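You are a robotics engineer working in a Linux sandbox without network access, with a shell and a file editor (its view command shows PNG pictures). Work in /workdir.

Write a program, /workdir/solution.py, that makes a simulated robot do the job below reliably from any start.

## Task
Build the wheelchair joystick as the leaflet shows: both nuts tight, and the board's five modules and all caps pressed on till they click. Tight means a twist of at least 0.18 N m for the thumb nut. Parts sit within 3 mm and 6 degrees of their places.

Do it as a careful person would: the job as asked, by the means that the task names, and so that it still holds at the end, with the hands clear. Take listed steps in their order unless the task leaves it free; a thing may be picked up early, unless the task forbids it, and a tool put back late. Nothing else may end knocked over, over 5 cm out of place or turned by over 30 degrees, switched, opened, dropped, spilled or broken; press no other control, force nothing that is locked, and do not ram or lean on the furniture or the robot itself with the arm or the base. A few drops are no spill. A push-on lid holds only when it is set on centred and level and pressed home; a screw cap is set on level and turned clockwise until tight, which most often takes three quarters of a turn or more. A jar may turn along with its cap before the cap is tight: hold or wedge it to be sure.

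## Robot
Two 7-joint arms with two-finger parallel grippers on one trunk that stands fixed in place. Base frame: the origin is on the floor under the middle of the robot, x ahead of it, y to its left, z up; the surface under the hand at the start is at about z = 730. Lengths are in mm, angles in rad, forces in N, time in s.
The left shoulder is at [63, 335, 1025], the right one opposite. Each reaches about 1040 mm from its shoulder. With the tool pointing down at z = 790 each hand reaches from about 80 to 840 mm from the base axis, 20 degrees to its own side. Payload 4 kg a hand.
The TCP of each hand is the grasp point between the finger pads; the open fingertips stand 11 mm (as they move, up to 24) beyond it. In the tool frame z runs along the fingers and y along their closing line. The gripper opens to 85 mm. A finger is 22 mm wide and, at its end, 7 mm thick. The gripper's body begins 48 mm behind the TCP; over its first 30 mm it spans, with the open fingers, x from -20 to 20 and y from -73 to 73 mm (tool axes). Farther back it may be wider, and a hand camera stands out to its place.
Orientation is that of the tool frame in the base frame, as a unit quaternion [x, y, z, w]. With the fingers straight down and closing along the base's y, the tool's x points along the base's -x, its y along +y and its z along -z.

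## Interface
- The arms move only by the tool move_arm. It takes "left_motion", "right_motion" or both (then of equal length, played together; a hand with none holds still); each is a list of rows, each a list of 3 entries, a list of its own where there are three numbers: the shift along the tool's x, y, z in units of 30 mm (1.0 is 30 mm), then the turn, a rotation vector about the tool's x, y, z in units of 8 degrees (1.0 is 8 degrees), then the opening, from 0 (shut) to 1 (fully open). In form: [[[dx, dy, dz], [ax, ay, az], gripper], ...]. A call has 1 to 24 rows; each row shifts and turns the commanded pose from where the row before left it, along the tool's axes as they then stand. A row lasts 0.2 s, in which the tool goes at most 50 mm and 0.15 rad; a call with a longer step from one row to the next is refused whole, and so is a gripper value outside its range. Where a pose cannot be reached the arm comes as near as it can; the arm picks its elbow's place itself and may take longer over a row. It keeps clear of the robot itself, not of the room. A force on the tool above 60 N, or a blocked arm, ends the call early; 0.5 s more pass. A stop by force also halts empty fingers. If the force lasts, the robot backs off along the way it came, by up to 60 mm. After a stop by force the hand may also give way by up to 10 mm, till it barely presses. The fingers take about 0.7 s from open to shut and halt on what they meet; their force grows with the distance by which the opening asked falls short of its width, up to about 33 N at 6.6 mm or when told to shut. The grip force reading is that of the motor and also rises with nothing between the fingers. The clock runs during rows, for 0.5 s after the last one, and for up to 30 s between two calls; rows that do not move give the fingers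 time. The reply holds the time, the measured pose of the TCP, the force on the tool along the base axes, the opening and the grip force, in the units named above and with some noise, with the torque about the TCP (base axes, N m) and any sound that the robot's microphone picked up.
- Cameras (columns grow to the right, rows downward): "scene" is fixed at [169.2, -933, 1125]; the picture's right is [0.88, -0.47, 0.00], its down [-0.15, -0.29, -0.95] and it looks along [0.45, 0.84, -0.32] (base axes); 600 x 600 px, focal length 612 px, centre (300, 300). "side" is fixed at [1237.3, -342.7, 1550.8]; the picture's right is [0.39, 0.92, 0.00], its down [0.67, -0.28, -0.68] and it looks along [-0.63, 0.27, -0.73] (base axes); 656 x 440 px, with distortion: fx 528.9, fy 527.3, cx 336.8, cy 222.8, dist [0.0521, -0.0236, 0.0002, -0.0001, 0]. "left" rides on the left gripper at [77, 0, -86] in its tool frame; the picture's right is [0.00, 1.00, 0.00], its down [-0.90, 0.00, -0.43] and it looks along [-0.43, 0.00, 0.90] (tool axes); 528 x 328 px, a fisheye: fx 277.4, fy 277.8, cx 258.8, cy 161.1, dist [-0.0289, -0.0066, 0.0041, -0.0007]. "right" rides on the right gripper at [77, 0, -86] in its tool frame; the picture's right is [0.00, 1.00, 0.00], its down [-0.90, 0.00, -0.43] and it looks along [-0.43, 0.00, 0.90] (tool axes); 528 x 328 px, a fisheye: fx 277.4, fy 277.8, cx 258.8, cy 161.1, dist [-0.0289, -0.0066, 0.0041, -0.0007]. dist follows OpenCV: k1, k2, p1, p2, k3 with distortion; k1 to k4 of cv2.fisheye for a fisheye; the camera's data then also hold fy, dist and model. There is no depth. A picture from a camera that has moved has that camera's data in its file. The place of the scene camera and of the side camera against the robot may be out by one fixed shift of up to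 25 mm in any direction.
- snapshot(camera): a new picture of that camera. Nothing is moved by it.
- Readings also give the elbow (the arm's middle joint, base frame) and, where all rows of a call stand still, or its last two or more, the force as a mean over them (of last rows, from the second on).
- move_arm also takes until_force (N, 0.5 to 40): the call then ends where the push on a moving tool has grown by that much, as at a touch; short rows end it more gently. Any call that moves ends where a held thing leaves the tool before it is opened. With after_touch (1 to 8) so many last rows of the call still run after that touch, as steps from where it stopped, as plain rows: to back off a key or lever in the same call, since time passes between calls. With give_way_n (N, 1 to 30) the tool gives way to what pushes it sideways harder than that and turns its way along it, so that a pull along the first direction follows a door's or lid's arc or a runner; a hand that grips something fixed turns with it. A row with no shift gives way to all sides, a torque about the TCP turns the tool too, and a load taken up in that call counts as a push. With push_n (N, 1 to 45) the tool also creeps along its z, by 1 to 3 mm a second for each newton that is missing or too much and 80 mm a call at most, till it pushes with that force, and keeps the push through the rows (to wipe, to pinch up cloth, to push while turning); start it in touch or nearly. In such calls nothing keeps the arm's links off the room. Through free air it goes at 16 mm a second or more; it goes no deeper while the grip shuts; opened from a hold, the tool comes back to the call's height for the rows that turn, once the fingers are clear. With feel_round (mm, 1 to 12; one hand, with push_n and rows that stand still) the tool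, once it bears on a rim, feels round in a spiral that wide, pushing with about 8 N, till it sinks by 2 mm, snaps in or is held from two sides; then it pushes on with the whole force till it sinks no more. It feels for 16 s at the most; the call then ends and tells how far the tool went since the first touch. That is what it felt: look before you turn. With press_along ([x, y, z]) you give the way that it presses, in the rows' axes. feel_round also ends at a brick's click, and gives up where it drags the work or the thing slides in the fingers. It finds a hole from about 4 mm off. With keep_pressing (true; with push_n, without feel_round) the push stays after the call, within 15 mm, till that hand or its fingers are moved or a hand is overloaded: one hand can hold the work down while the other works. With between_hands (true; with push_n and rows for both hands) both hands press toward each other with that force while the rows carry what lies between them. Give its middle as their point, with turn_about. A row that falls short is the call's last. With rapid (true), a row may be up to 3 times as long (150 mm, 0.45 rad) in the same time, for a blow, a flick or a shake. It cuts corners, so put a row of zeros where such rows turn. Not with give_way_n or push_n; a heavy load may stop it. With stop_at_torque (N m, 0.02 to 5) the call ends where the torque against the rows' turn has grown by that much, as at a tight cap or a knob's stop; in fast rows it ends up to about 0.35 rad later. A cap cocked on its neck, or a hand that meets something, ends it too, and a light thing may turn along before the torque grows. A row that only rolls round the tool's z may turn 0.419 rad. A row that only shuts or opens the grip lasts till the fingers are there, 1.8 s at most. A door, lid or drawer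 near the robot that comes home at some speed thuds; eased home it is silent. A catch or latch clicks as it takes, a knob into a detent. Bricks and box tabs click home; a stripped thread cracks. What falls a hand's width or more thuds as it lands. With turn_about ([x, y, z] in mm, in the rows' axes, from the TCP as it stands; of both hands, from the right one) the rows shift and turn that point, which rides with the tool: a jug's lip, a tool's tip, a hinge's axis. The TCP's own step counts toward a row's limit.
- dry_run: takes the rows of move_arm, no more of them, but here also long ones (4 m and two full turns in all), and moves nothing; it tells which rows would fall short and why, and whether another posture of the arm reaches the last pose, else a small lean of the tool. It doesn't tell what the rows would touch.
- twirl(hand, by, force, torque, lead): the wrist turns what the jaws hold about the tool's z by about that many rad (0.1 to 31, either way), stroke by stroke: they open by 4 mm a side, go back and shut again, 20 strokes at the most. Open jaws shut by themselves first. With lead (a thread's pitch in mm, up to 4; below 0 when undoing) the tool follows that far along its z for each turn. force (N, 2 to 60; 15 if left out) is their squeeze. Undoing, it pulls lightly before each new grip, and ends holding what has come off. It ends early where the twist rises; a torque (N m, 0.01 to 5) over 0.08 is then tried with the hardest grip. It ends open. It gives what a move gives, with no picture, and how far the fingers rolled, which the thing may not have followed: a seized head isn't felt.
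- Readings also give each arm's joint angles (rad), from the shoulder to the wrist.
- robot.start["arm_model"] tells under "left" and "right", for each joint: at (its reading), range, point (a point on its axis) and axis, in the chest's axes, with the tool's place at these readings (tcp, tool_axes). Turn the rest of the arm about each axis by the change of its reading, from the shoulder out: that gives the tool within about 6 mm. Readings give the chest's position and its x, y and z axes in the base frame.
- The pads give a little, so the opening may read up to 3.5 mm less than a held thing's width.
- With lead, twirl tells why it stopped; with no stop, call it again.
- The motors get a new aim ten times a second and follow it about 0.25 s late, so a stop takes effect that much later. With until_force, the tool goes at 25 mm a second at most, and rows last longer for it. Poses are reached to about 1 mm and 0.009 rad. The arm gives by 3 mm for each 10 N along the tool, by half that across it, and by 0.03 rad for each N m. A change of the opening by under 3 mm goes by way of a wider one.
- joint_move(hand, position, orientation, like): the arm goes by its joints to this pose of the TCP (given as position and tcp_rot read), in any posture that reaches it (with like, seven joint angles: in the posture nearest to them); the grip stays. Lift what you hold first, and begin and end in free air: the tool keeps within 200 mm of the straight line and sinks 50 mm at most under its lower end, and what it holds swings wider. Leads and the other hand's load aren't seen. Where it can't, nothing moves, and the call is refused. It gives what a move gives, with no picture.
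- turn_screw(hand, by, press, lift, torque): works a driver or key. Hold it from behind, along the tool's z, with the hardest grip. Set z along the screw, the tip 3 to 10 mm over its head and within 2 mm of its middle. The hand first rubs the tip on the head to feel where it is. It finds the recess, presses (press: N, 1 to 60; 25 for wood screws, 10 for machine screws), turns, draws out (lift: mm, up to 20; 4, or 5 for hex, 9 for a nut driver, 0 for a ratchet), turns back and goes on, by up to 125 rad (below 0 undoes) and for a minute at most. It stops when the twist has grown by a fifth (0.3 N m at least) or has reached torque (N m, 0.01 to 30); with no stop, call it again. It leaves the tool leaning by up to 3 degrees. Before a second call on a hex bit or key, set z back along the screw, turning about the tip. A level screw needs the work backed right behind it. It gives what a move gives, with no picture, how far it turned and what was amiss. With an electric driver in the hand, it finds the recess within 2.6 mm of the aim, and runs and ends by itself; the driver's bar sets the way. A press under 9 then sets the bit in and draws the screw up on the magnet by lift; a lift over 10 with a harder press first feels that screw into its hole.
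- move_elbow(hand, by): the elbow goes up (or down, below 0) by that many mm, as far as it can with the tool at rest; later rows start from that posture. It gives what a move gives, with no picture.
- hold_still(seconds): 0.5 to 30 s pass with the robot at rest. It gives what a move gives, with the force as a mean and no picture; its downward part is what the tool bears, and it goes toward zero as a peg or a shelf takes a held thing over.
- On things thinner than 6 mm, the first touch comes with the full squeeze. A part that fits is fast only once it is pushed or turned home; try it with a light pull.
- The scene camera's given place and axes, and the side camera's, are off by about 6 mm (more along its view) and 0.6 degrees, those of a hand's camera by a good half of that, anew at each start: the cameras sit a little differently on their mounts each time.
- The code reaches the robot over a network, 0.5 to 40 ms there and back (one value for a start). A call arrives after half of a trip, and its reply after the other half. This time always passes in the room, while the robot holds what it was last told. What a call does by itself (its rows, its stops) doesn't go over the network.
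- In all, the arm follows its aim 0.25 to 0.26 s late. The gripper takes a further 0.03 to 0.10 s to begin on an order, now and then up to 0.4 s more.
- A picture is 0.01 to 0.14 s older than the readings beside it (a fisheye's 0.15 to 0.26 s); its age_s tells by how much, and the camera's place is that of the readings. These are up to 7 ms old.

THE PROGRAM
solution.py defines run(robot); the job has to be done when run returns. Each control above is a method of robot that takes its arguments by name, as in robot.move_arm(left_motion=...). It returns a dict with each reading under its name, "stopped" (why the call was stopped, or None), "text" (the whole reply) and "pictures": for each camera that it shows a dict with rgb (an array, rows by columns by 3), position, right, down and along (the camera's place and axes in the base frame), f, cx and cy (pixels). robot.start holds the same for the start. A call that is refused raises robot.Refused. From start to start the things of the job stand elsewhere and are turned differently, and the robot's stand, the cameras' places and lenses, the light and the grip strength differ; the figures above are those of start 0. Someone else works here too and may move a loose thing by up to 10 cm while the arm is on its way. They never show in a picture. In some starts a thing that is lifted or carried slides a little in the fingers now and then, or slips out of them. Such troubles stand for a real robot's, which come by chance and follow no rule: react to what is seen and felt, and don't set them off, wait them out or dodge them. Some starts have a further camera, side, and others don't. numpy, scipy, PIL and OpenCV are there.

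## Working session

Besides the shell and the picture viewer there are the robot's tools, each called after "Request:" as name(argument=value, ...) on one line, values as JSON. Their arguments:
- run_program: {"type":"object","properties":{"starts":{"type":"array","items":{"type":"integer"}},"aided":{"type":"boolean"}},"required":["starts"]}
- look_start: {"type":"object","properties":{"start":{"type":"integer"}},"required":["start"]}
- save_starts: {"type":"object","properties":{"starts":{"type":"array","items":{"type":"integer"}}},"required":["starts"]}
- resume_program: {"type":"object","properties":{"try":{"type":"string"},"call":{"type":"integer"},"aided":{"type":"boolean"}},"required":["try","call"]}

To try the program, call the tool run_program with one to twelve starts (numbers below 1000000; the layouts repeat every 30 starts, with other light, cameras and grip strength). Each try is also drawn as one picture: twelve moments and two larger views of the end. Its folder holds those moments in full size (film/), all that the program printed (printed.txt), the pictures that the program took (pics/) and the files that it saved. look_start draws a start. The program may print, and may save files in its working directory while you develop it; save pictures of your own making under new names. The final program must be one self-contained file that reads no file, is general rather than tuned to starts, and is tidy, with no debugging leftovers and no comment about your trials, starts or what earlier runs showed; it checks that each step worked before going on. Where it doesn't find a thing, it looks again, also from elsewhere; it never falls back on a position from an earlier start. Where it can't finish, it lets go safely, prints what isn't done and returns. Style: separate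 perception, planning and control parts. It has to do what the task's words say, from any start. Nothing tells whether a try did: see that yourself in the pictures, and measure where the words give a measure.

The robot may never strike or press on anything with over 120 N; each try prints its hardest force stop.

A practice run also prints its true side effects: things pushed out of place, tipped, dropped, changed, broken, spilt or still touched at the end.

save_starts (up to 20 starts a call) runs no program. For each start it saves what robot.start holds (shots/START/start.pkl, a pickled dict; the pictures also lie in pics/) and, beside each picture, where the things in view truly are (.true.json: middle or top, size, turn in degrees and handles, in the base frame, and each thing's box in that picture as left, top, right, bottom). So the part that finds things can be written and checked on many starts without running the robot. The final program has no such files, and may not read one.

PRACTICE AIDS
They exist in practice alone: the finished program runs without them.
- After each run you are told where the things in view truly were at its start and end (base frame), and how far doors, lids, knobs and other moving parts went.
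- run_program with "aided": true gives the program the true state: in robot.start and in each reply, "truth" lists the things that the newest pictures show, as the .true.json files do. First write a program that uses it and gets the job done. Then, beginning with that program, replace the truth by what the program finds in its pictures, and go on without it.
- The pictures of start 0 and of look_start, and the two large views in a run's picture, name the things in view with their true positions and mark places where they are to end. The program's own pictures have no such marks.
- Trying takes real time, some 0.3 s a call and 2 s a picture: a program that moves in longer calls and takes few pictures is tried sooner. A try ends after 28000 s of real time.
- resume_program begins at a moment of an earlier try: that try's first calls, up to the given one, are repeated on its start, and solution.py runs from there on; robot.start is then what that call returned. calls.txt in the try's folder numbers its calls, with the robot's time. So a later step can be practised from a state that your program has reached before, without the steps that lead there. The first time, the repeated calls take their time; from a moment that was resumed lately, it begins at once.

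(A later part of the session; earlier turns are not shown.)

```bash
cd /workdir && ls && wc -l src/*.py && cat mk.sh && cat src/00_head.py src/10_shape.py src/20_parts.py
```

```text
brief.sh
data.py
dev.py
dev1.py
dev_shapes.py
devlog.py
ds.py
e1.py
ed.py
ex1.py
ex2.py
ex3.py
exlib.py
exlib2.py
fake.py
geo.py
lg.sh
lg2.sh
mk.sh
mklay.py
mkset.py
pics
runs
rv.py
shots
show.py
solution.py
spies.py
src
src_016
src_017
src_019
start0
t1.py
t10.py
t11.py
t12.py
t13.py
t14.py
t15.py
t16.py
t17.py
t18.py
t19.py
t2.py
t20.py
t21.py
t22.py
t23.py
t24.py
t25.py
t26.py
t27.py
t28.py
t29.py
t3.py
t30.py
t31.py
t32.py
t33.py
t34.py
t35.py
t36.py
t37.py
t38.py
t39.py
t4.py
t40.py
t41.py
t42.py
t43.py
t44.py
t45.py
t46.py
t47.py
t48.py
t5.py
t6.py
t7.py
t8.py
t9.py
tmp
x1.py
x2.py
    76 src/00_head.py
   160 src/10_shape.py
   290 src/20_parts.py
   146 src/30_view.py
   252 src/32_find.py
   218 src/34_measure.py
    45 src/36_fallen.py
   412 src/50_plan.py
   156 src/60_control.py
   428 src/70_job.py
  2183 total
#!/bin/sh
# mk.sh [dev]: builds solution.py
cd /workdir; python3 - "$@" <<'P'
import sys,glob
s='\n\n'.join(open(f).read().rstrip('\n')+'\n' for f in sorted(glob.glob('src/*.py')))
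if len(sys.argv)>1:
    s+=open('devlog.py').read().replace("exec(open('/workdir/spies.py').read())",open('spies.py').read())
    for f in sys.argv[2:]: s+='\n'+open(f).read()
open('solution.py','w').write(s); print(len(s.splitlines()),'lines')
P
"""Builds the wheelchair joystick of the leaflet with two arms and their hand cameras.

The file has five parts: the shapes of the things, perception (finds and measures them in
pictures), planning (grasps, free places, routes), control (moves the arms) and the job.
Lengths are in mm, angles in rad, forces in N. A pose is a 4 x 4 matrix in the base frame.
"""
import itertools
import math
from dataclasses import dataclass, field, replace
from functools import cached_property, lru_cache

import cv2
import numpy as np
from scipy import ndimage
from scipy.optimize import linear_sum_assignment
from scipy.spatial.transform import Rotation

TABLE = 730.0
HANDS = ("left", "right")
UP = np.array([0.0, 0.0, 1.0])


# ======================================================================================
# Geometry
# ======================================================================================

def wrap(angle, period=2 * math.pi):
    return (angle + period / 2) % period - period / 2


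def pose(x=0.0, y=0.0, z=0.0, yaw=0.0):
    c, s = math.cos(yaw), math.sin(yaw)
    return np.array([[c, -s, 0, x], [s, c, 0, y], [0, 0, 1, z], [0, 0, 0, 1.0]])


def rigid(shift=(0, 0, 0), turn=(0, 0, 0)):
    """The pose with this shift and this rotation vector."""
    T = np.eye(4)
    T[:3, :3] = cv2.Rodrigues(np.asarray(turn, float))[0]
    T[:3, 3] = shift
    return T


def inverse(T):
    out = np.eye(4)
    out[:3, :3] = T[:3, :3].T
    out[:3, 3] = -T[:3, :3].T @ T[:3, 3]
    return out


def apply(T, points):
    return np.asarray(points, float) @ T[:3, :3].T + T[:3, 3]


def shifted(T, shift):
    out = T.copy()
    out[:3, 3] += shift
    return out


def turn_of(T):
    return Rotation.from_matrix(T[:3, :3]).as_rotvec()


def yaw_of(T):
    return math.atan2(T[1, 0], T[0, 0])


def lean_of(T):
    return math.acos(min(1.0, max(-1.0, T[2, 2])))


def unit(v):
    return v / (np.linalg.norm(v, axis=-1, keepdims=True) + 1e-12)


# ======================================================================================
# Shapes: boxes and turned profiles, in a frame at the middle of each thing's foot
# ======================================================================================

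def hit_boxes(boxes, eye, rays):
    """Distance (nan for a miss) and normal where each ray meets its box."""
    t = ((boxes - eye) / rays[:, None]).T
    near, far = np.minimum(t[:, 0], t[:, 1]), np.maximum(t[:, 0], t[:, 1])
    enter = np.maximum(np.maximum(near[0], near[1]), near[2])
    leave = np.minimum(np.minimum(far[0], far[1]), far[2])
    return np.where(enter < leave, enter, np.nan), (near == enter).T


def hit_rings(rings, eye, rays):
    """Distance (nan for a miss) and normal where each ray meets its slice of a cone."""
    (x, y, r0, z0, r1, z1), (dx, dy, dz) = rings.T, rays.T
    z1 = np.where(z0 == z1, z0 + np.abs(r1 - r0) / 500, z1)
    ex, ey, slope = eye[0] - x, eye[1] - y, (r1 - r0) / (z1 - z0)
    r = r0 + slope * (eye[2] - z0)
    a, b = dx * dx + dy * dy - (slope * dz) ** 2 + 1e-12, ex * dx + ey * dy - r * slope * dz
    square = b * b - a * (ex * ex + ey * ey - r * r)
    roots = (np.array([[-1.0], [1.0]]) * np.sqrt(np.where(square > 0, square, np.nan)) - b) / a
    heights = eye[2] + roots * dz
    t = np.fmin(*np.where((heights - z0) * (heights - z1) <= 0, roots, np.nan))
    return t, np.column_stack([ex + t * dx, ey + t * dy, -slope * (r + slope * t * dz)])


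class Shape:
    """A rigid thing as coloured boxes and rings, which can be ray traced and has edges."""

    def __init__(self, spacing=1.6):
        self.spacing = spacing
        self.blocks, self.slices, self.lines, self.circles = [], [], [], []

    def block(self, x, y, z, colour):
        """A box without edges of its own; x, y and z are pairs of limits."""
        self.blocks.append((np.array([x, y, z], float).T, colour))
        return self

    def outline(self, x, y, z):
        corners = np.array([(x[0], y[0], z), (x[1], y[0], z), (x[1], y[1], z), (x[0], y[1], z)], float)
        self.lines += [corners[[i - 1, i]] for i in range(4)]
        return self

    def cage(self, x, y, z):
        self.lines += [np.array([(a, b, z[0]), (a, b, z[1])], float) for a in x for b in y]
        return self.outline(x, y, z[0]).outline(x, y, z[1])

    def box(self, x, y, z, colour):
        return self.block(x, y, z, colour).cage(x, y, z)

    def label(self, x, y, z, colour):
        return self.block(x, y, (z - 0.1, z + 0.05), colour).outline(x, y, z + 0.05)

    def frame(self, x, y, z, wall, colour):
        """Four walls round the opening x by y, with a lead-in at the top."""
        xo, yo = (x[0] - wall, x[1] + wall), (y[0] - wall, y[1] + wall)
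        throat = z[1] - 1.5
        for thick, zs in ((wall, (z[0], throat)), (wall / 3, (throat, z[1]))):
            for side in (0, 1):
                inward = thick if side == 0 else -thick
                self.block(sorted((xo[side], xo[side] + inward)), yo, zs, colour)
                self.block(xo, sorted((yo[side], yo[side] + inward)), zs, colour)
        return self.cage(xo, yo, z).outline(x, y, z[0]).outline(x, y, throat)

    def turned(self, x, y, profile, colour):
        """A surface round the vertical through (x, y); the profile lists (radius, height)."""
        self.slices += [(np.array([x, y, *a, *b], float), colour) for a, b in zip(profile, profile[1:])]
        self.circles += [np.array([x, y, z, r], float) for r, z in profile if r > 0]
        return self

    def spot(self, x, y, radius, z, colour):
        return self.turned(x, y, [(radius, z + 0.08), (0, z + 0.08)], colour)

    def joined(self, other, shift):
        """A new shape of this one and the other, shifted."""
        both, (x, y, z) = Shape(self.spacing), shift
        both.blocks = self.blocks + [(box + shift, colour) for box, colour in other.blocks]
        both.slices = self.slices + [(ring + (x, y, 0, z, 0, z), colour) for ring, colour in other.slices]
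        both.lines = self.lines + [line + shift for line in other.lines]
        both.circles = self.circles + [circle + (x, y, z, 0) for circle in other.circles]
        return both.finish()

    def finish(self):
        self.boxes = np.array([box for box, _ in self.blocks]).reshape(-1, 2, 3)
        self.rings = np.array([ring for ring, _ in self.slices]).reshape(-1, 6)
        self.colours = np.array([colour for _, colour in self.blocks + self.slices], float)
        x, y, r0, z0, r1, z1 = self.rings.T
        outer = np.maximum(r0, r1)
        self.centres = np.vstack([self.boxes.mean(1), np.c_[x, y, (z0 + z1) / 2]])
        self.halves = np.vstack([(self.boxes[:, 1] - self.boxes[:, 0]) / 2, np.c_[outer, 0 * x, abs(z1 - z0) / 2]])
        points, tangents = [], []
        for a, b in self.lines:
            count = int(np.clip(np.linalg.norm(b - a) / self.spacing, 2, 60))
            points.append(a + np.outer((np.arange(count) + 0.5) / count, b - a))
            tangents.append(np.tile(unit(b - a), (count, 1)))
        for x, y, z, r in self.circles:
            angles = np.linspace(0, 2 * math.pi, int(np.clip(6.3 * r / self.spacing, 10, 60)), False)
            c, s = np.cos(angles), np.sin(angles)
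            points.append(np.c_[x + r * c, y + r * s, np.full_like(c, z)])
            tangents.append(np.c_[-s, c, 0 * c])
        self.points, self.tangents = np.vstack(points), np.vstack(tangents)
        self.low, self.high = self.points.min(0), self.points.max(0)
        self.corners = np.array(list(itertools.product(*zip(self.low, self.high))))
        self.middle = (self.low + self.high) / 2
        self.radius = np.linalg.norm(self.points - self.middle, axis=1).max() + 1
        return self

    def edges(self, eye):
        """Points and directions of the creases and of the outlines as seen from eye."""
        points, tangents = [self.points], [self.tangents]
        for x, y, r0, z0, r1, z1 in self.rings:
            if abs(z1 - z0) < 3.5:
                continue
            away = math.hypot(eye[0] - x, eye[1] - y)
            cosine = (r0 + (r1 - r0) * (eye[2] - z0) / (z1 - z0)) / max(away, 1e-6)
            if abs(cosine) > 0.97:
                continue
            share = np.linspace(0, 1, int(np.clip(abs(z1 - z0) / self.spacing, 2, 20)) + 2)[1:-1]
            for side in (-1, 1):
                angle = math.atan2(eye[1] - y, eye[0] - x) + side * math.acos(cosine)
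                a, b = (np.array([x + r * math.cos(angle), y + r * math.sin(angle), z])
                        for r, z in ((r0, z0), (r1, z1)))
                points.append(a + np.outer(share, b - a))
                tangents.append(np.tile(unit(b - a), (len(share), 1)))
        return np.vstack(points), np.vstack(tangents)

    def trace(self, eye, rays):
        """The rays from eye that meet the shape, with the distance, colour and normal of the first hit."""
        towards = self.centres - eye
        piece, ray = np.nonzero((towards @ rays.T) ** 2 > (towards ** 2 - self.halves ** 2).sum(1)[:, None])
        along, count = rays[ray] + 1e-12, np.searchsorted(piece, len(self.boxes))
        distance, normal = map(np.concatenate, zip(
            hit_boxes(self.boxes[piece[:count]], eye, along[:count]),
            hit_rings(self.rings[piece[count:] - len(self.boxes)], eye, along[count:])))
        depth = np.full(len(rays), np.inf)
        hits = np.flatnonzero(distance > 0)
        np.minimum.at(depth, ray[hits], distance[hits])
        first = hits[distance[hits] == depth[ray[hits]]]
        facing = -np.sign((normal[first] * along[first]).sum(1, keepdims=True))
        return ray[first], distance[first], self.colours[piece[first]], unit(normal[first]) * facing

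    def distance(self, points, most):
        """How near the nearest of the points comes to the shape, up to most; rings count as solid."""
        points = points[((points > self.low - most) & (points < self.high + most)).all(1)]
        if not len(points):
            return most
        x, y, z = np.abs(points.T[:, None] - self.centres.T[:, :, None])
        rings = slice(len(self.boxes), None)
        x[rings], y[rings] = np.hypot(x[rings], y[rings]), 0
        outside = sum(np.maximum(d - half[:, None], 0) ** 2 for d, half in zip((x, y, z), self.halves.T))
        return min(most, math.sqrt(outside.min()))


def gap(a, at_a, b, at_b, most):
    """The distance between two shapes at their poses, up to most; zero if they meet."""
    a_in_b = inverse(at_b) @ at_a
    if np.linalg.norm(np.maximum(np.abs(apply(a_in_b, a.middle) - b.middle) - b.high + b.middle, 0)) > a.radius + most:
        return most
    return min(b.distance(apply(a_in_b, a.points), most), a.distance(apply(inverse(a_in_b), b.points), most))
# ======================================================================================
# The parts of the joystick, the other things on the table, and the robot's hand
# ======================================================================================

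TABLE_TOP = np.array([200.0, 194.0, 174.0])
STEEL, GREY, DARK, BLACK = (222, 225, 227), (146, 148, 151), (95, 97, 100), (70, 71, 71)
WHITE, LABEL, HOLE, SHADE = (242, 244, 240), (225, 225, 228), (28, 25, 18), (45, 45, 40)
RED, ORANGE, YELLOW, BRASS = (196, 74, 70), (238, 135, 68), (242, 215, 82), (230, 198, 108)
GREEN, LACQUER, LIGHT_GREEN = (78, 172, 104), (83, 129, 96), (165, 210, 182)
BLUE, WOOD = (84, 116, 186), (196, 152, 108)

STICK_X, STUD_X, BOARD_X, THREAD_PITCH = -55.0, 102.0, 32.0, 1.25
LEAFLET_WIDTH, LEAFLET_HEIGHT, LEAFLET_LEAN = 420.0, 297.0, 0.4
SMALL = 25.0                        # the radius under which a part may fall over in any way
CAP_PLACES = {"blue": (36, 15, BLUE), "red": (64, 15, RED), "green": (36, -15, GREEN), "yellow": (64, -15, YELLOW)}


def span(size, middle=0.0):
    return middle - size / 2, middle + size / 2


def base_shape():
    shape = Shape().box(span(239.6), span(59.6), (2, 10), STEEL)
    shape.frame(span(37.4, STICK_X), span(37.4), (10, 18.5), 2.7, BLACK)
    for x in (-STUD_X, STUD_X):
        shape.turned(x, 0, [(6.8, 10), (6.8, 43.3), (4, 43.3), (4, 59), (2.8, 61), (0, 61)], STEEL)
    for x in (-23, 85):
        for y in (-16.4, 16.4):
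            shape.turned(x, y, [(4.3, 10), (4.3, 17.8), (0, 17.8)], BRASS)
        shape.turned(x, -16.4, [(1.9, 17.8), (1.9, 25), (0, 25)], STEEL)
    return shape


def board_shape():
    shape = Shape().box(span(122), span(46), (0, 2.5), LACQUER)
    for x, length, width, colour in ((-36, 23, 33, BLACK), (-10, 17.1, 25.1, BLUE), (36, 9.1, 22, RED),
                                     (51.5, 9.1, 19.1, WHITE)):
        shape.frame(span(length, x), span(width), (2.5, 7.6), 2.2, colour)
    return shape.turned(15, 0, [(12.8, 2.5), (12.8, 7.6), (10.6, 6.1), (10.6, 2.5)], YELLOW)


def cover_shape():
    shape = Shape().box(span(239.6), span(59.6), (0, 37), DARK).label(span(26, -4), span(36), 37, SHADE)
    shape.spot(STICK_X, 0, 15, 37, SHADE).spot(-STUD_X, 0, 4.7, 37, HOLE).spot(STUD_X, 0, 4.7, 37, HOLE)
    for x, y, _ in CAP_PLACES.values():
        shape.turned(x, y, [(2.9, 37), (2.9, 43.5), (2, 45), (0, 45)], WHITE)
    return shape


def stick_shape():
    return Shape().box(span(35.7), span(35.7), (0, 21), GREY).turned(
        0, 0, [(5, 21), (5, 70), (3.4, 70), (3.4, 92), (2, 94), (0, 94)], STEEL)


def module_shape(size, colour, label, label_colour=LABEL):
    return Shape().box(span(size[0]), span(size[1]), (0, size[2]), colour).label(
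        span(label[0]), span(label[1]), size[2], label_colour)


def handle_shape():
    shape = Shape().box(span(26), span(85), (0, 12), ORANGE).spot(0, 0, 4, 12, (80, 35, 18))
    for y in (-38, 38):
        shape.box(span(26), span(9, y), (12, 36), ORANGE)
    return shape


def round_shape(profile, colour, holes=(0, 0), hole_colour=HOLE):
    """A turned part; holes are the radii of the holes in its foot and in its top."""
    heights = 0, profile[-1][1]
    shape = Shape().turned(0, 0, [(holes[0], heights[0]), *profile, (holes[1], heights[1])], colour)
    for radius, height in zip(holes, heights):
        if radius:
            shape.spot(0, 0, radius, height, hole_colour)
    return shape


def nut_shape():
    shape = Shape().turned(0, 0, [(4.7, 0), (12.7, 0), (12.7, 13.6), (7, 13.6)], BLACK)
    shape.turned(0, 0, [(7, 13.6), (4.7, 13.6)], BRASS)
    return shape.spot(0, 0, 4.7, 13.6, HOLE).spot(0, 0, 4.7, 0, (95, 70, 25))


def rest_shape():
    """The wooden rest on which the circuit board lies at first."""
    shape = Shape().box(span(67), span(12), (0, 7), WOOD)
    for x in (-39, 39):
        shape.box(span(11, x), span(70), (0, 14), WOOD)
    return shape


def leaflet_shape():
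    """The leaflet with the stand behind it, in the frame of the leaning sheet."""
    return Shape(7).box((-3, 110), span(LEAFLET_WIDTH + 10), (0, LEAFLET_HEIGHT + 5), WHITE)


@dataclass(eq=False)
class Thing:
    """Something on the table. Its pose is where it is believed to be, or None if that is unknown."""
    name: str
    shape: Shape
    period: float = 2 * math.pi     # the turn after which it looks the same; 0 if it is round
    floors: tuple = (0.0,)          # the heights above the table at which it may lie
    pose: np.ndarray = None
    last_place: np.ndarray = None   # where it last was for certain, if it has been lost or set down
    ruled_out: list = field(default_factory=list)   # places where a close look did not show it
    perched: bool = False           # it has fallen onto the assembly

    def __post_init__(self):
        self.shape.finish()

    def stances(self):
        """The ways in which it may lie on the table, at the origin."""
        return [pose(z=TABLE + floor) for floor in self.floors]

    def resting(self, T):
        """The stance that has the turn of T."""
        turn = rigid(turn=turn_of(T))
        return shifted(turn, UP * (TABLE - apply(turn, self.shape.points)[:, 2].min()))

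    def repeat(self, T):
        """The turn about the vertical after which it looks the same when it lies as in T."""
        return self.period if abs(T[2, 2]) > 0.9 else 2 * math.pi

    def equivalents(self, T):
        """The poses that come to the same as T."""
        return [T @ pose(yaw=yaw) for yaw in np.arange(0, 6.28, self.period or math.pi / 12)]

    def lose(self, refuted=False):
        if self.pose is not None:
            self.ruled_out += [self.pose[:2, 3]] * refuted
            self.last_place = self.pose[:3, 3] if self.last_place is None else self.last_place
            self.pose, self.perched = None, False


@dataclass(frozen=True)
class Grip:
    """A way to hold an upright part, in its own frame."""
    width: float                    # its size between the fingers
    height: float = 2.0             # of the fingertips
    x: float = 0.0
    yaw: float = 0.0                # of the tool, or that plus pi
    y: float = 0.0                  # a grip off to the side will do for carrying only


@dataclass(eq=False)
class Part(Thing):
    """A part of the joystick, with the way in which it is gripped and fitted."""
    seat: np.ndarray = None         # its place in the frame of the base
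    carrier: str = None             # the part that guides it, if that is not the base
    grips: tuple = ()               # the best first
    rim: tuple = (2, 20)            # the heights over its seat between which it can catch on a rim
    clicks: bool = False
    thread: float = 0.0             # how far it is screwed down
    lifted: bool = False
    fitted: bool = False

    @property
    def on_stick(self):
        return self.carrier == "stick unit"

    def stances(self):
        """A small or slender part that has been lost may also lie on a side or on its top."""
        small, slender, fallen = self.shape.radius < SMALL, self.shape.high[2] > 4 * self.shape.high[0], []
        if self.last_place is not None and (small or slender):
            fallen += [(math.pi / 2, yaw) for yaw in sorted({grip.yaw for grip in self.grips})]
            fallen += [(math.pi, 0)] if small else []
        return super().stances() + [self.resting(rigid(turn=(0, tilt, 0)) @ pose(yaw=yaw)) for tilt, yaw in fallen]

    def tumbles(self):
        """The turns, but for those about the vertical, in which it may come to lie on top of other things."""
        tilts = [0] if self.shape.radius > 60 else np.linspace(0, math.pi, 5)
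        return [rigid(turn=(0, tilt, 0)) @ pose(yaw=spin) for tilt in tilts
                for spin in ((0, math.pi / 2) if self.period and 0 < tilt < 3 else (0,))]


def make_parts():
    """The parts in the order of the leaflet."""
    half, quarter, on_stick = math.pi, math.pi / 2, dict(carrier="stick unit", rim=(12, 80))
    parts = [
        Part("base", base_shape(), seat=pose(), grips=[Grip(60, 2.5)]),
        Part("stick unit", stick_shape(), quarter, seat=pose(STICK_X, 0, 10.2), grips=[Grip(10, 30)]),
        Part("centring cone", round_shape([(12, 0), (12, 8.7), (9, 12.7)], WHITE, (5.5, 5.5), (90, 89, 86)), 0,
             seat=pose(STICK_X, 0, 31.8), grips=[Grip(23.6)], **on_stick),
        Part("circuit board", board_shape(), floors=(14, 0), seat=pose(BOARD_X, 0, 18.2),
             grips=[Grip(46, -4), Grip(29.2, 3.2, -7)]),
        Part("buzzer", round_shape([(9.9, 0), (9.9, 15.8)], YELLOW, (0, 1.7)), 0, seat=pose(BOARD_X + 15, 0, 21.1),
             carrier="circuit board", grips=[Grip(20, 7.5)], clicks=True)]
    for name, shape, x, grips in (
            ("fuse", module_shape((7.7, 20.6, 19), RED, (4.8, 12.7)), 36, [Grip(20.8, 8), Grip(8, 8, 0, quarter)]),
            ("radio module", module_shape((7.7, 17.7, 20.7), WHITE, (4.8, 11)), 51.5,
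             [Grip(18, 8, 3), Grip(8, 8, 0, quarter)]),
            ("display", module_shape((21.8, 31.8, 28), BLACK, (11.7, 24.6), LIGHT_GREEN), -36,
             [Grip(32, 12), Grip(22, 12, 0, quarter)]),
            ("relay", module_shape((15.8, 23.7, 18.7), BLUE, (9.8, 14.4)), -10, [Grip(24, 8), Grip(16, 8, 0, quarter)])):
        parts.append(Part(name, shape, half, seat=pose(BOARD_X + x, 0, 21.1), carrier="circuit board", grips=grips,
                          clicks=True))
    parts.append(Part("cover", cover_shape(), seat=pose(0, 0, 10.4), grips=[Grip(60, 17, 5)]))
    for name, x in (("first thumb nut", STUD_X), ("second thumb nut", -STUD_X)):
        parts.append(Part(name, nut_shape(), 0, seat=pose(x, 0, 47.5), grips=[Grip(25.3)], thread=8))
    for name, (x, y, colour) in CAP_PLACES.items():
        shape = round_shape([(8.9, 0), (8.9, 12), (7.5, 14)], colour, (3.8, 0), np.multiply(colour, 0.35))
        parts.append(Part(name + " cap", shape, 0, seat=pose(x, y, 48.5), carrier="cover",
                          grips=[Grip(17.8), Grip(17.8, 2, 5)], clicks=True))
    return parts + [
        Part("gaiter", round_shape([(24, 0), (24, 3), (18, 3), (8.5, 31)], BLACK, (0, 5.7), (10, 10, 10)), 0,
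             seat=pose(STICK_X, 0, 47.6), grips=[Grip(34.9, 4.5)], **on_stick),
        Part("gaiter ring", Shape().turned(0, 0, [(27, 0), (27, 11), (20, 11), (20, 0)], WHITE), 0,
             seat=pose(STICK_X, 0, 50.7), grips=[Grip(54)], **on_stick),
        Part("handle", handle_shape(), half, seat=pose(STICK_X, 0, 80.6),
             grips=[Grip(26, yaw=quarter), Grip(9, 18, y=38)], **on_stick),
        Part("handle cap", round_shape([(9.8, 0), (9.8, 15.7), (8.3, 18)], BLACK, (4.2, 0), (8, 8, 8)), 0,
             seat=pose(STICK_X, 0, 93.3), carrier="stick unit", grips=[Grip(20, 4)], clicks=True)]


class Scene:
    """What is believed about the things on the table. Fitted parts belong to the shape of the base."""

    def __init__(self):
        self.parts = make_parts()
        self.base, self.bare_base = self.parts[0], self.parts[0].shape
        self.rest = Thing("board rest", rest_shape(), math.pi)
        self.leaflet = Thing("leaflet", leaflet_shape())
        self.area = None            # a polygon inside which there is known to be table

    def part(self, name):
        return next(part for part in self.parts if part.name == name)

    def loose(self):
        return [part for part in self.parts if not part.fitted]

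    def shapes(self, *but):
        """The shape and the pose of all that is known to be there."""
        return [(thing.shape, thing.pose) for thing in (*self.loose(), self.rest, self.leaflet)
                if thing.pose is not None and thing not in but]

    def hideouts(self):
        """The shape and the pose of the space in which each lost part may be."""
        return [(drum_shape(round(part.shape.radius) + 100, round(part.shape.high[2] + part.floors[0])),
                 pose(*part.last_place[:2], TABLE))
                for part in self.loose() if part.pose is None and part.last_place is not None]

    def assembly(self, but):
        """The base and what is fitted to it, piece by piece."""
        return [(self.bare_base, self.base.pose)] + [
            (part.shape, self.base.pose @ part.seat) for part in self.parts if part.fitted and part is not but]

    def note_rest(self):
        """The rest is under the circuit board if that lies at its height and has not been lifted yet."""
        board, height = self.part("circuit board"), self.rest.shape.high[2]
        if board.pose is not None and not board.lifted and abs(board.pose[2, 3] - TABLE - height) < 1:
            self.rest.pose = shifted(board.pose, -UP * height)

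    def attach(self, part):
        part.fitted, part.pose = True, None
        self.base.shape = self.base.shape.joined(part.shape, part.seat[:3, 3])


def finger_tip(opening):
    """How far the fingertips stand beyond the TCP; their links swing on an arc."""
    return math.sqrt(57.15 ** 2 - (opening / 2 - 4.9) ** 2) - 32.4


@lru_cache(maxsize=None)
def hand_shape(opening, margin=0.0):
    """The fingers, their links and the palm in the tool frame, grown by margin."""
    shape, half, tip = Shape(4), opening / 2, finger_tip(opening)
    swing = math.acos((half - 4.9) / 57.15) - math.radians(56.2)
    joint, elbow = np.array([half + 25.7, tip - 50]), np.array([30.6 + 31.8 * math.cos(swing), 31.8 * math.sin(swing) - 82.4])
    pieces = [(11, half, half + 7.5, tip - 37, tip), (8, half, half + 11.3, tip - 11, tip - 7.5),
              (8, half, half + 13, tip - 37, tip - 11),
              (14, half + 8, half + 22, tip - 46, tip - 32), (20, half - 2, half + 20, tip - 52, tip - 37),
              (14, half + 8, half + 32, tip - 58, tip - 42), (20, 0, half / 2 + 40, -95, -52)]
    pieces += [(14, y - 20, y + 6.5, z - 6.5, z + 6.5) for y, z in np.linspace(joint, elbow, 4)[1:]]
    for depth, inner, outer, back, front in pieces:
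        for side in (-1, 1):
            shape.box(span(2 * (depth + margin)), sorted((side * (inner - margin), side * (outer + margin))),
                      (back - margin, front + margin), BLACK)
    return shape.finish()


@lru_cache(maxsize=None)
def drum_shape(radius, height):
    return Shape(8).turned(0, 0, [(radius, 0), (radius, height), (0, height)], GREY).finish()


@lru_cache(maxsize=None)
def wrist_shape():
    """What lies behind the palm in the tool frame: the camera, the gripper's body and the wrist."""
    return Shape(8).box((20, 100), span(44), (-125, -70), BLACK).box((20, 75), span(92), (-195, -160), WHITE).turned(
        0, 0, [(44, -78), (44, -160), (50, -160), (50, -260), (60, -260), (60, -360)], BLACK).finish()
```

```bash
cd /workdir && cat src/30_view.py src/32_find.py
```

```text
# ======================================================================================
# Perception: pictures, and what a scene of shapes would look like in them
# ======================================================================================

CAMERA_PLACE = np.array([77.0, 0.0, -86.0])
CAMERA_AXES = np.array([[0, -0.9026, -0.4305], [1, 0, 0], [0, -0.4305, 0.9026]])
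HUES = np.array([[0.707, 0.408], [-0.707, 0.408], [0.0, -0.816]])
BRIGHTEST = 254.0                   # where the channels of a picture clip


def render(scene, eye, rays):
    """Distance, colour and index into scene (a list of shape and pose; -1: table) along rays."""
    depth = np.where(rays[:, 2] < -1e-3, (TABLE - eye[2]) / np.minimum(rays[:, 2], -1e-3), 1e5) + 0.01
    colour, owner = np.tile(TABLE_TOP, (len(rays), 1)), np.full(len(rays), -1)
    for index, (shape, T) in enumerate(scene):
        towards = apply(T, shape.middle) - eye
        near = np.flatnonzero(towards @ towards - (rays @ towards) ** 2 < shape.radius ** 2)
        if len(near):
            hit, distance, paint, normal = shape.trace(apply(inverse(T), eye), rays[near] @ T[:3, :3])
            first = distance < depth[near[hit]]
            light = 0.6 + 0.4 * (normal[first] @ T[2, :3])
            hit = near[hit[first]]
            depth[hit], colour[hit], owner[hit] = distance[first], paint[first] * light[:, None], index
    return depth, colour, owner


def features(colours):
    """Colours, as shares of the table's, turned into brightness and two hues that are zero on the table."""
    level = colours.mean(-1, keepdims=True)
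    hue = 5 * (colours @ HUES) / (level + 0.25)
    hue /= 1 + np.linalg.norm(hue, axis=-1, keepdims=True)
    return np.concatenate([level - 1, hue], -1).astype(np.float32)


def blur(image, sigma):
    return cv2.GaussianBlur(image.astype(np.float32), (0, 0), sigma)


class Mount:
    """Where a hand camera sits on its tool; refined by calibration."""

    def __init__(self):
        self.pose = np.eye(4)
        self.pose[:3, :3], self.pose[:3, 3] = Rotation.from_matrix(CAMERA_AXES).as_matrix(), CAMERA_PLACE


class View:
    """One picture of a hand camera, with the pose and the opening of its tool, and what that carries."""

    def __init__(self, picture, position, opening, mount, load=()):
        self.rgb = picture["rgb"].astype(np.float32)
        self.focal = np.array([picture["f"], picture["fy"]])
        self.centre = np.array([picture["cx"], picture["cy"]])
        self.distortion = np.array(picture["dist"], float)
        axes = np.column_stack([picture["right"], picture["down"], picture["along"]])
        self.tool = np.eye(4)
        self.tool[:3, :3] = Rotation.from_matrix(axes @ CAMERA_AXES.T).as_matrix()
        self.tool[:3, 3] = position
        self.opening, self.mount = opening, mount
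        self.carried = [(shape, self.tool @ hold) for shape, hold in load]

    @property
    def pose(self):
        return self.tool @ self.mount.pose

    @property
    def eye(self):
        return self.pose[:3, 3]

    def _bend(self, angle):
        return angle * np.polyval(np.r_[self.distortion[::-1], 1.0], angle * angle)

    def pixels(self, local):
        """Pixels of points that are given in the camera's own frame."""
        across = np.hypot(local[..., 0], local[..., 1]) + 1e-9
        scale = self._bend(np.minimum(np.arctan2(across, local[..., 2]), 1.5)) / across
        return local[..., :2] * scale[..., None] * self.focal + self.centre

    def project(self, points):
        return self.pixels(apply(inverse(self.pose), points))

    def rays(self, pixels):
        plane = (np.asarray(pixels, float) - self.centre) / self.focal
        bent = np.linalg.norm(plane, axis=-1, keepdims=True) + 1e-9
        angles = np.linspace(0, 1.5, 300)
        angle = np.interp(bent, self._bend(angles), angles)
        return np.concatenate([plane / bent * np.sin(angle), np.cos(angle)], -1) @ self.pose[:3, :3].T

    def sample(self, image, pixels):
        grid = np.ascontiguousarray(pixels, np.float32).reshape(len(pixels), -1, 2)
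        values = cv2.remap(image, grid, None, cv2.INTER_CUBIC, borderMode=cv2.BORDER_CONSTANT)
        return values.reshape(pixels.shape[:-1] + image.shape[2:])

    def shows(self, pixels):
        """Whether pixels lie inside the picture and its dark corners, and not on the hand."""
        return self.sample(self.unmasked, pixels) > 0.9

    @cached_property
    def coarse_pixels(self):
        rows, columns = self.rgb.shape[:2]
        return np.stack(np.meshgrid(np.arange(0.5, columns, 2), np.arange(0.5, rows, 2)), -1)

    def full_size(self, coarse):
        return cv2.resize(coarse.astype(np.float32), self.rgb.shape[1::-1])

    @cached_property
    def unmasked(self):
        pixels, hand = self.coarse_pixels, [(hand_shape(round(self.opening), 2.0), self.tool)]
        free = render(hand, self.eye, self.rays(pixels).reshape(-1, 3))[2].reshape(pixels.shape[:2]) < 0
        free &= np.linalg.norm(pixels - self.centre, axis=-1) < 268
        free[[0, -1]] = free[:, [0, -1]] = False
        return self.full_size(free)

    @cached_property
    def features(self):
        return features(self.rgb / np.minimum(self.backdrop, BRIGHTEST))

    def table_at(self, point):
        """The colour, before clipping, that bare table has where the picture shows point."""
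        column, row = np.clip(self.project(point[None])[0], 0, np.subtract(self.rgb.shape[1::-1], 1)).astype(int)
        return self.backdrop[row, column]

    def table_colour(self, smooth):
        """The colour of the well-lit table, from cream pixels that are not clipped, if possible in its middle."""
        rays, (red, green, blue) = self.rays(self.coarse_pixels), np.moveaxis(smooth, -1, 0)
        ground = self.eye + rays * (TABLE - self.eye[2]) / np.minimum(rays[..., 2:], -1e-3)
        cream = (red > 0.94 * green) & (red < 1.2 * green) & (blue > 0.76 * green) & (blue < 0.95 * np.maximum(red, green))
        central = self.full_size((np.abs(ground[..., :2] - (620, 0)) < (220, 550)).all(-1)) > 0.5
        chosen = self.unmasked > 0.9
        lit = green > max(90, 0.55 * np.percentile(green[chosen], 85))
        for test in (cream & lit, smooth.max(-1) < BRIGHTEST - 4, central):
            if (chosen & test).sum() > 1000:
                chosen &= test
        colours = smooth[chosen]
        return np.median(colours[colours.sum(1) >= np.median(colours.sum(1))], 0)

    @cached_property
    def backdrop(self):
        """What the picture would look like with nothing but bare table in it, if its channels did not clip."""
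        smooth = np.minimum(blur(self.rgb, 1.5), BRIGHTEST) + 1e-3
        table = self.table_colour(smooth)
        light = (smooth / table).max(-1)
        ratio = smooth / np.minimum(light[..., None] * table, BRIGHTEST)
        light = np.where(smooth.max(-1) < BRIGHTEST - 4, (smooth / table).mean(-1), light)
        bare = (ratio.std(-1) < 0.021) & (light > 0.6) & (light < 1.3 + 0.3 * (table.max() > 225)) & (self.unmasked > 0.9)
        return ((blur(light * bare, 16) + 0.02) / (blur(bare, 16) + 0.02))[..., None] * table
# ======================================================================================
# Perception: finding things on the table
# ======================================================================================

SEEN = 0.78     # the likeness from which a thing counts as seen
FAINT = 0.6     # the likeness that will do for a try, once nothing better has turned up


def correlate(image, template):
    return cv2.matchTemplate(np.ascontiguousarray(image, np.float32), np.ascontiguousarray(template, np.float32),
                             cv2.TM_CCORR)


def likeness(picture, valid, template, support, least=0.7):
    """For every shift of template over picture, how alike the two are on support: 1 is the same."""
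    picture, energy = picture * valid[..., None], (template ** 2).sum(-1)
    expected = np.maximum(correlate(valid, energy), least * energy.sum())
    return 2 * correlate(picture, template) / (correlate((picture ** 2).sum(-1), support) + expected + 1e-6)


def likeness_before(behind, picture, valid, template, support, cover):
    """The same before a background that is not table; cover is the share of each cell that the template fills."""
    change, behind, template = (picture - behind) * valid[..., None], behind * valid[..., None], template * cover[..., None]
    common = correlate(change, template) - correlate((change * behind).sum(-1), cover ** 2)
    expected = (correlate(0.3 + 0.7 * valid, (template ** 2).sum(-1)) + correlate((behind ** 2).sum(-1), cover ** 4)
                - 2 * correlate(behind, template * cover[..., None] ** 2))
    return 2 * common / (correlate((change ** 2).sum(-1), support) + expected + 0.004 * cover.sum() + 1e-6)


def as_seen(shares, softness, table):
    """The features of colours, given as shares of the table's, once they have been blurred and clipped."""
    return features(np.minimum(blur(shares, softness) * table, BRIGHTEST) / np.minimum(table, BRIGHTEST))


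def template_of(shape, T, eye, points, cell, softness, light=1.0, table=TABLE_TOP):
    """The features of shape at T on a grid of points, the cells on it or close to it, and those on it.

    light is the share of the light that falls on the shape, table the colour that the table has in the picture.
    """
    _, colour, owner = render([(shape, T)], eye, unit(points - eye).reshape(-1, 3))
    colour, covered = (colour / TABLE_TOP).reshape(points.shape), (owner == 0).reshape(points.shape[:2])
    shadow = np.where(covered[..., None], light, 1 - 0.3 * blur(covered, 3 / cell)[..., None])
    near = ndimage.distance_transform_edt(~covered) < 1.5 + 3.5 / cell
    return as_seen(colour * shadow, softness, table), near, covered


def background(view, ground, points, softness, table):
    """The features that the ground should have on a grid of points, and the light on it in the picture."""
    _, colour, owner = render(ground, view.eye, unit(points - view.eye).reshape(-1, 3))
    colour, pixels = (colour / TABLE_TOP).reshape(points.shape), view.project(points)
    on = (owner >= 0).reshape(points.shape[:2]) & view.shows(pixels)
    light = np.median(view.sample(view.rgb, pixels)[on] / table / colour[on], 0) if on.any() else np.ones(3)
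    light = np.clip(light.mean(), 0.6, 1.1) * np.clip(light / (light.mean() + 1e-6), 0.9, 1.1)
    return as_seen(colour * np.where(on[..., None], light, 1), softness, table), light


def grid(middle, cell, half_x, half_y):
    x, y = np.meshgrid(np.arange(-half_x, half_x + 1), np.arange(-half_y, half_y + 1), indexing="ij")
    return middle + cell * np.stack([x, y, 0 * x], -1)


def summit(scores):
    """The index of the highest score, to a fraction of a cell."""
    i, j = np.unravel_index(scores.argmax(), scores.shape)
    padded = np.pad(scores, 1, mode="reflect")
    lines = padded[i:i + 3, j + 1], padded[i + 1, j:j + 3]
    return np.array([i, j]) + [0.5 * (a - c) / min(a - 2 * b + c, -1e-6) for a, b, c in lines]


def match(view, shape, poses, reach, others=(), light=1.0, ground=()):
    """The likeness and the pose, of the poses shifted by up to reach, at which view shows shape best.

    others are shapes that may hide it, ground those that it may lie on.
    """
    middle, eye = np.mean([apply(T, shape.middle) for T in poses], 0), view.eye
    pixel = np.linalg.norm(middle - eye) / view.focal[0]
    cell = max(pixel, shape.radius / 55)
    outline = np.vstack([apply(T, shape.points[::5]) for T in poses]) - eye
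    extent = np.abs(eye + outline * (middle[2] - eye[2]) / np.minimum(outline[:, 2:], -20) - middle).max(0)
    slack = math.ceil(reach / cell)
    points = grid(middle, cell, *(np.minimum((extent[:2] + 4) / cell, 110).astype(int) + 3 + slack))
    pixels = view.project(points)
    valid = view.shows(pixels)
    if not valid.any():
        return 0.0, poses[0]
    hidden = render([*others, *view.carried], eye, unit(points - eye).reshape(-1, 3))[2].reshape(valid.shape) >= 0
    valid &= ~ndimage.binary_dilation(hidden, iterations=2)
    picture, inner, best = view.sample(view.features, pixels), points[slack:-slack, slack:-slack], (0.0, poses[0])
    softness, table = 0.9 * pixel / cell, view.table_at(middle)
    if ground:
        behind, light = background(view, ground, points, softness, table)
    for T in poses:
        template, support, covered = template_of(shape, T, eye, inner, cell, softness, light, table)
        if ground:
            scores = likeness_before(behind, picture, valid, template, support, np.sqrt(blur(covered, softness)))
        else:
            scores = likeness(picture, valid, template, support, 0.3 if shape.radius > 100 else 0.6)
        if scores.max() > best[0]:
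            best = float(scores.max()), shifted(T, [*(summit(scores) - slack) * cell, 0])
    return best


def turned_about_middle(shape, T, angles):
    pivot = pose(*apply(T, shape.middle))
    return [pivot @ pose(yaw=angle) @ inverse(pivot) @ T for angle in angles]


def yaw_step(shape):
    return float(np.clip(4.5 / shape.radius, 0.05, 0.4))


class Map:
    """The table from above, put together from the steepest of several views of each place."""

    CELL = 2.5

    def __init__(self, views, middle, half_size):
        self.points = grid(np.array([*middle[:2], TABLE + 10]), self.CELL, *(int(h / self.CELL) for h in half_size))
        self.views, self.picture = views, np.zeros(self.points.shape, np.float32)
        self.source, steepest = np.full(self.points.shape[:2], -1), np.full(self.points.shape[:2], 0.4)
        self.white = np.zeros(self.source.shape, bool)
        for index, view in enumerate(views):
            pixels, steepness = view.project(self.points), unit(view.eye - self.points)[..., 2]
            better = view.shows(pixels) & (steepness > steepest)
            self.picture[better] = view.sample(view.features, pixels)[better]
            self.white[better] = view.sample(view.rgb, pixels)[better].min(-1) > BRIGHTEST - 6
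            self.source[better], steepest[better] = index, steepness[better]
        self.valid = self.source >= 0

    def blank(self, shapes):
        """Takes things that are known out of the map."""
        for index, view in enumerate(self.views):
            own = np.nonzero(self.source == index)
            covered = render([*shapes, *view.carried], view.eye, unit(self.points[own] - view.eye))[2] >= 0
            self.valid[own[0][covered], own[1][covered]] = False

    def clutter(self, radius):
        """For each cell, how much of the ring just beyond that radius round it is not bare table."""
        half = int((radius + 32) / self.CELL)
        away = np.linalg.norm(grid(np.zeros(3), self.CELL, half, half), axis=-1)
        ring = (away > radius + 8) & (away < radius + 32)
        marked = np.clip(np.linalg.norm(self.picture, axis=-1) / 0.2 - 0.4, 0, 1) * self.valid
        return correlate(np.pad(marked, half), ring) / (correlate(np.pad(self.valid, half), ring) + 1)

    def candidates(self, thing, stance, count):
        """The poses at which the map looks most like the thing, lying in that stance, with the clutter there."""
        shape, half = thing.shape, int(thing.shape.radius / self.CELL) + 4
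        stance = shifted(stance, [*-apply(stance, shape.middle)[:2], 0])
        poses = [pose(yaw=yaw) @ stance for yaw in np.arange(0, thing.repeat(stance) or 1e-3, 1.5 * yaw_step(shape))]
        points, eye = grid(np.array([0, 0, TABLE]), self.CELL, half, half), np.array([0, 0, 5000.0])
        picture, valid = np.pad(self.picture, ((half, half), (half, half), (0, 0))), np.pad(self.valid, half)
        scores = np.array([likeness(picture, valid, *template_of(shape, T, eye, points, self.CELL, 0.7)[:2]) for T in poses])
        clutter = self.clutter(shape.radius)
        best = scores.max(0) - 0.45 * clutter
        peaks = np.argwhere((best == ndimage.maximum_filter(best, 9)) & (best > 0.2))
        return [(shifted(poses[scores[:, i, j].argmax()], [*self.points[i, j, :2], 0]), clutter[i, j])
                for i, j in sorted(peaks, key=lambda peak: -best[tuple(peak)])[:count]]

    def blobs(self):
        """The places of small marks on otherwise bare table, the plainest first."""
        marks = np.minimum(np.linalg.norm(self.picture, axis=-1), 0.25)
        valid = ndimage.binary_erosion(self.valid, iterations=4)
        middle, round_about = (blur(marks * valid, sigma) / (blur(valid, sigma) + 0.1) for sigma in (2, 12))
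        plain = middle - 2 * round_about
        peaks = np.argwhere((plain == ndimage.maximum_filter(plain, 21)) & (plain > 0.015))
        return [self.points[i, j] for i, j in sorted(peaks, key=lambda peak: -plain[tuple(peak)])]

    def leaflet(self):
        """The pose of the leaflet: a printed band of its width, with bare table before and beside its foot."""
        printed = np.where(self.valid, np.minimum(np.linalg.norm(self.picture, axis=-1) / 0.16 + self.white, 1), 0.5)
        printed = blur(printed, 1)[::2, ::2]
        points, best = grid(np.zeros(3), 2 * self.CELL, 56, 56), (-1, None)
        for yaw in np.arange(-0.9, 0.9, 0.02):
            behind, beside, _ = np.moveaxis(apply(pose(yaw=-yaw), points), -1, 0)
            within, strip = np.abs(beside) < LEAFLET_WIDTH / 2, np.abs(beside) < LEAFLET_WIDTH / 2 + 35
            regions = ((1, within & (behind > 0) & (behind < 110)), (-0.7, within & (behind < 0) & (behind > -25)),
                       (-0.3, strip & ~within & (behind > 0) & (behind < 60)))
            scores = correlate(np.pad(printed, 56, constant_values=0.5), sum(w * r / r.sum() for w, r in regions))
            if scores.max() > best[0]:
                x, y = self.points[0, 0, :2] + 2 * self.CELL * summit(scores)
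                best = scores.max(), pose(x, y, TABLE, yaw) @ rigid(turn=(0, LEAFLET_LEAN, 0))
        return best[1]


def steepest_views(views, point, count):
    seen = [view for view in views if view.shows(view.project(point[None]))[0]]
    return sorted(seen, key=lambda view: unit(point - view.eye)[2])[:count]


def examine(views, thing, T, others):
    """The likeness and the pose of a thing near the rough pose T, from the two best of the views.

    In a view from near by, edges in the right places add to the likeness.
    """
    shape, repeat, step = thing.shape, thing.repeat(T), yaw_step(thing.shape)
    angles = [flip + turn for flip in ((0, math.pi) if repeat > 4 else (0,))
              for turn in ((-step, 0, step) if repeat else (0,))]
    poses, best = turned_about_middle(shape, T, angles), (0.0, T)
    for view in steepest_views(views, apply(T, shape.middle), 2):
        score, found = match(view, shape, poses, 8 + 0.25 * shape.radius, others)
        if score > 0.6 and np.linalg.norm(found[:3, 3] - view.eye) < 320:
            score += 0.3 * max(0, fit([view], shape, found, others)[1] - 0.55)
        best = max(best, (score, found), key=lambda guess: guess[0])
    return best


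def guesses_for(table, thing, known):
    """The likeness and the pose of the thing at each place where the map suggests it."""
    guesses = []
    for rank, stance in enumerate(thing.stances()):
        for T, clutter in table.candidates(thing, stance, 3 if rank else 5):
            score, T = examine(table.views, thing, T, known)
            doubts = sum(math.dist(place, T[:2, 3]) < 30 for place in thing.ruled_out)
            guesses.append((score - 0.2 * max(0, clutter - 0.15) - 0.05 * bool(rank) - 0.06 * doubts, T))
    return guesses


def search(table, scene, wanted, bar=SEEN):
    """Gives poses to those of the wanted things that the map shows: the large ones first, then the rest."""
    wanted = sorted(wanted, key=lambda thing: -thing.shape.radius)
    small = [thing for thing in wanted if thing.shape.radius < 40]
    for group in [[thing] for thing in wanted if thing not in small] + [small] * bool(small):
        known = scene.shapes()
        table.blank(known)
        places, best = [], {}
        for row, thing in enumerate(group):
            for score, T in guesses_for(table, thing, known):
                middle = apply(T, thing.shape.middle)[:2]
                column = next((i for i, place in enumerate(places) if math.dist(place, middle) < 15), len(places))
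                places += [middle] * (column == len(places))
                if score > best.get((row, column), (bar,))[0]:
                    best[row, column] = score, T
        scores = np.zeros((len(group), len(places)))
        for key, (score, _) in best.items():
            scores[key] = score - bar + 0.05
        for row, column in zip(*linear_sum_assignment(scores, maximize=True)):
            if (row, column) in best:
                group[row].pose = best[row, column][1]
        scene.note_rest()


def hints(table, scene, part):
    """Up to five places on the table that are worth a closer look for a part that was not found."""
    table.blank(scene.shapes())
    guesses = sorted(guesses_for(table, part, scene.shapes()), key=lambda guess: -guess[0])
    likely, marked = ([at for at in places if cv2.pointPolygonTest(scene.area, at[:2], True) > -250]
                      for places in ([T[:3, 3] for _, T in guesses], table.blobs()))
    places = []
    for at in marked[:1] + likely[:1] + marked[1:3] + likely[1:]:
        if all(math.dist(at, place) > 60 for place in places):
            places.append(at)
    return places[:5]
```

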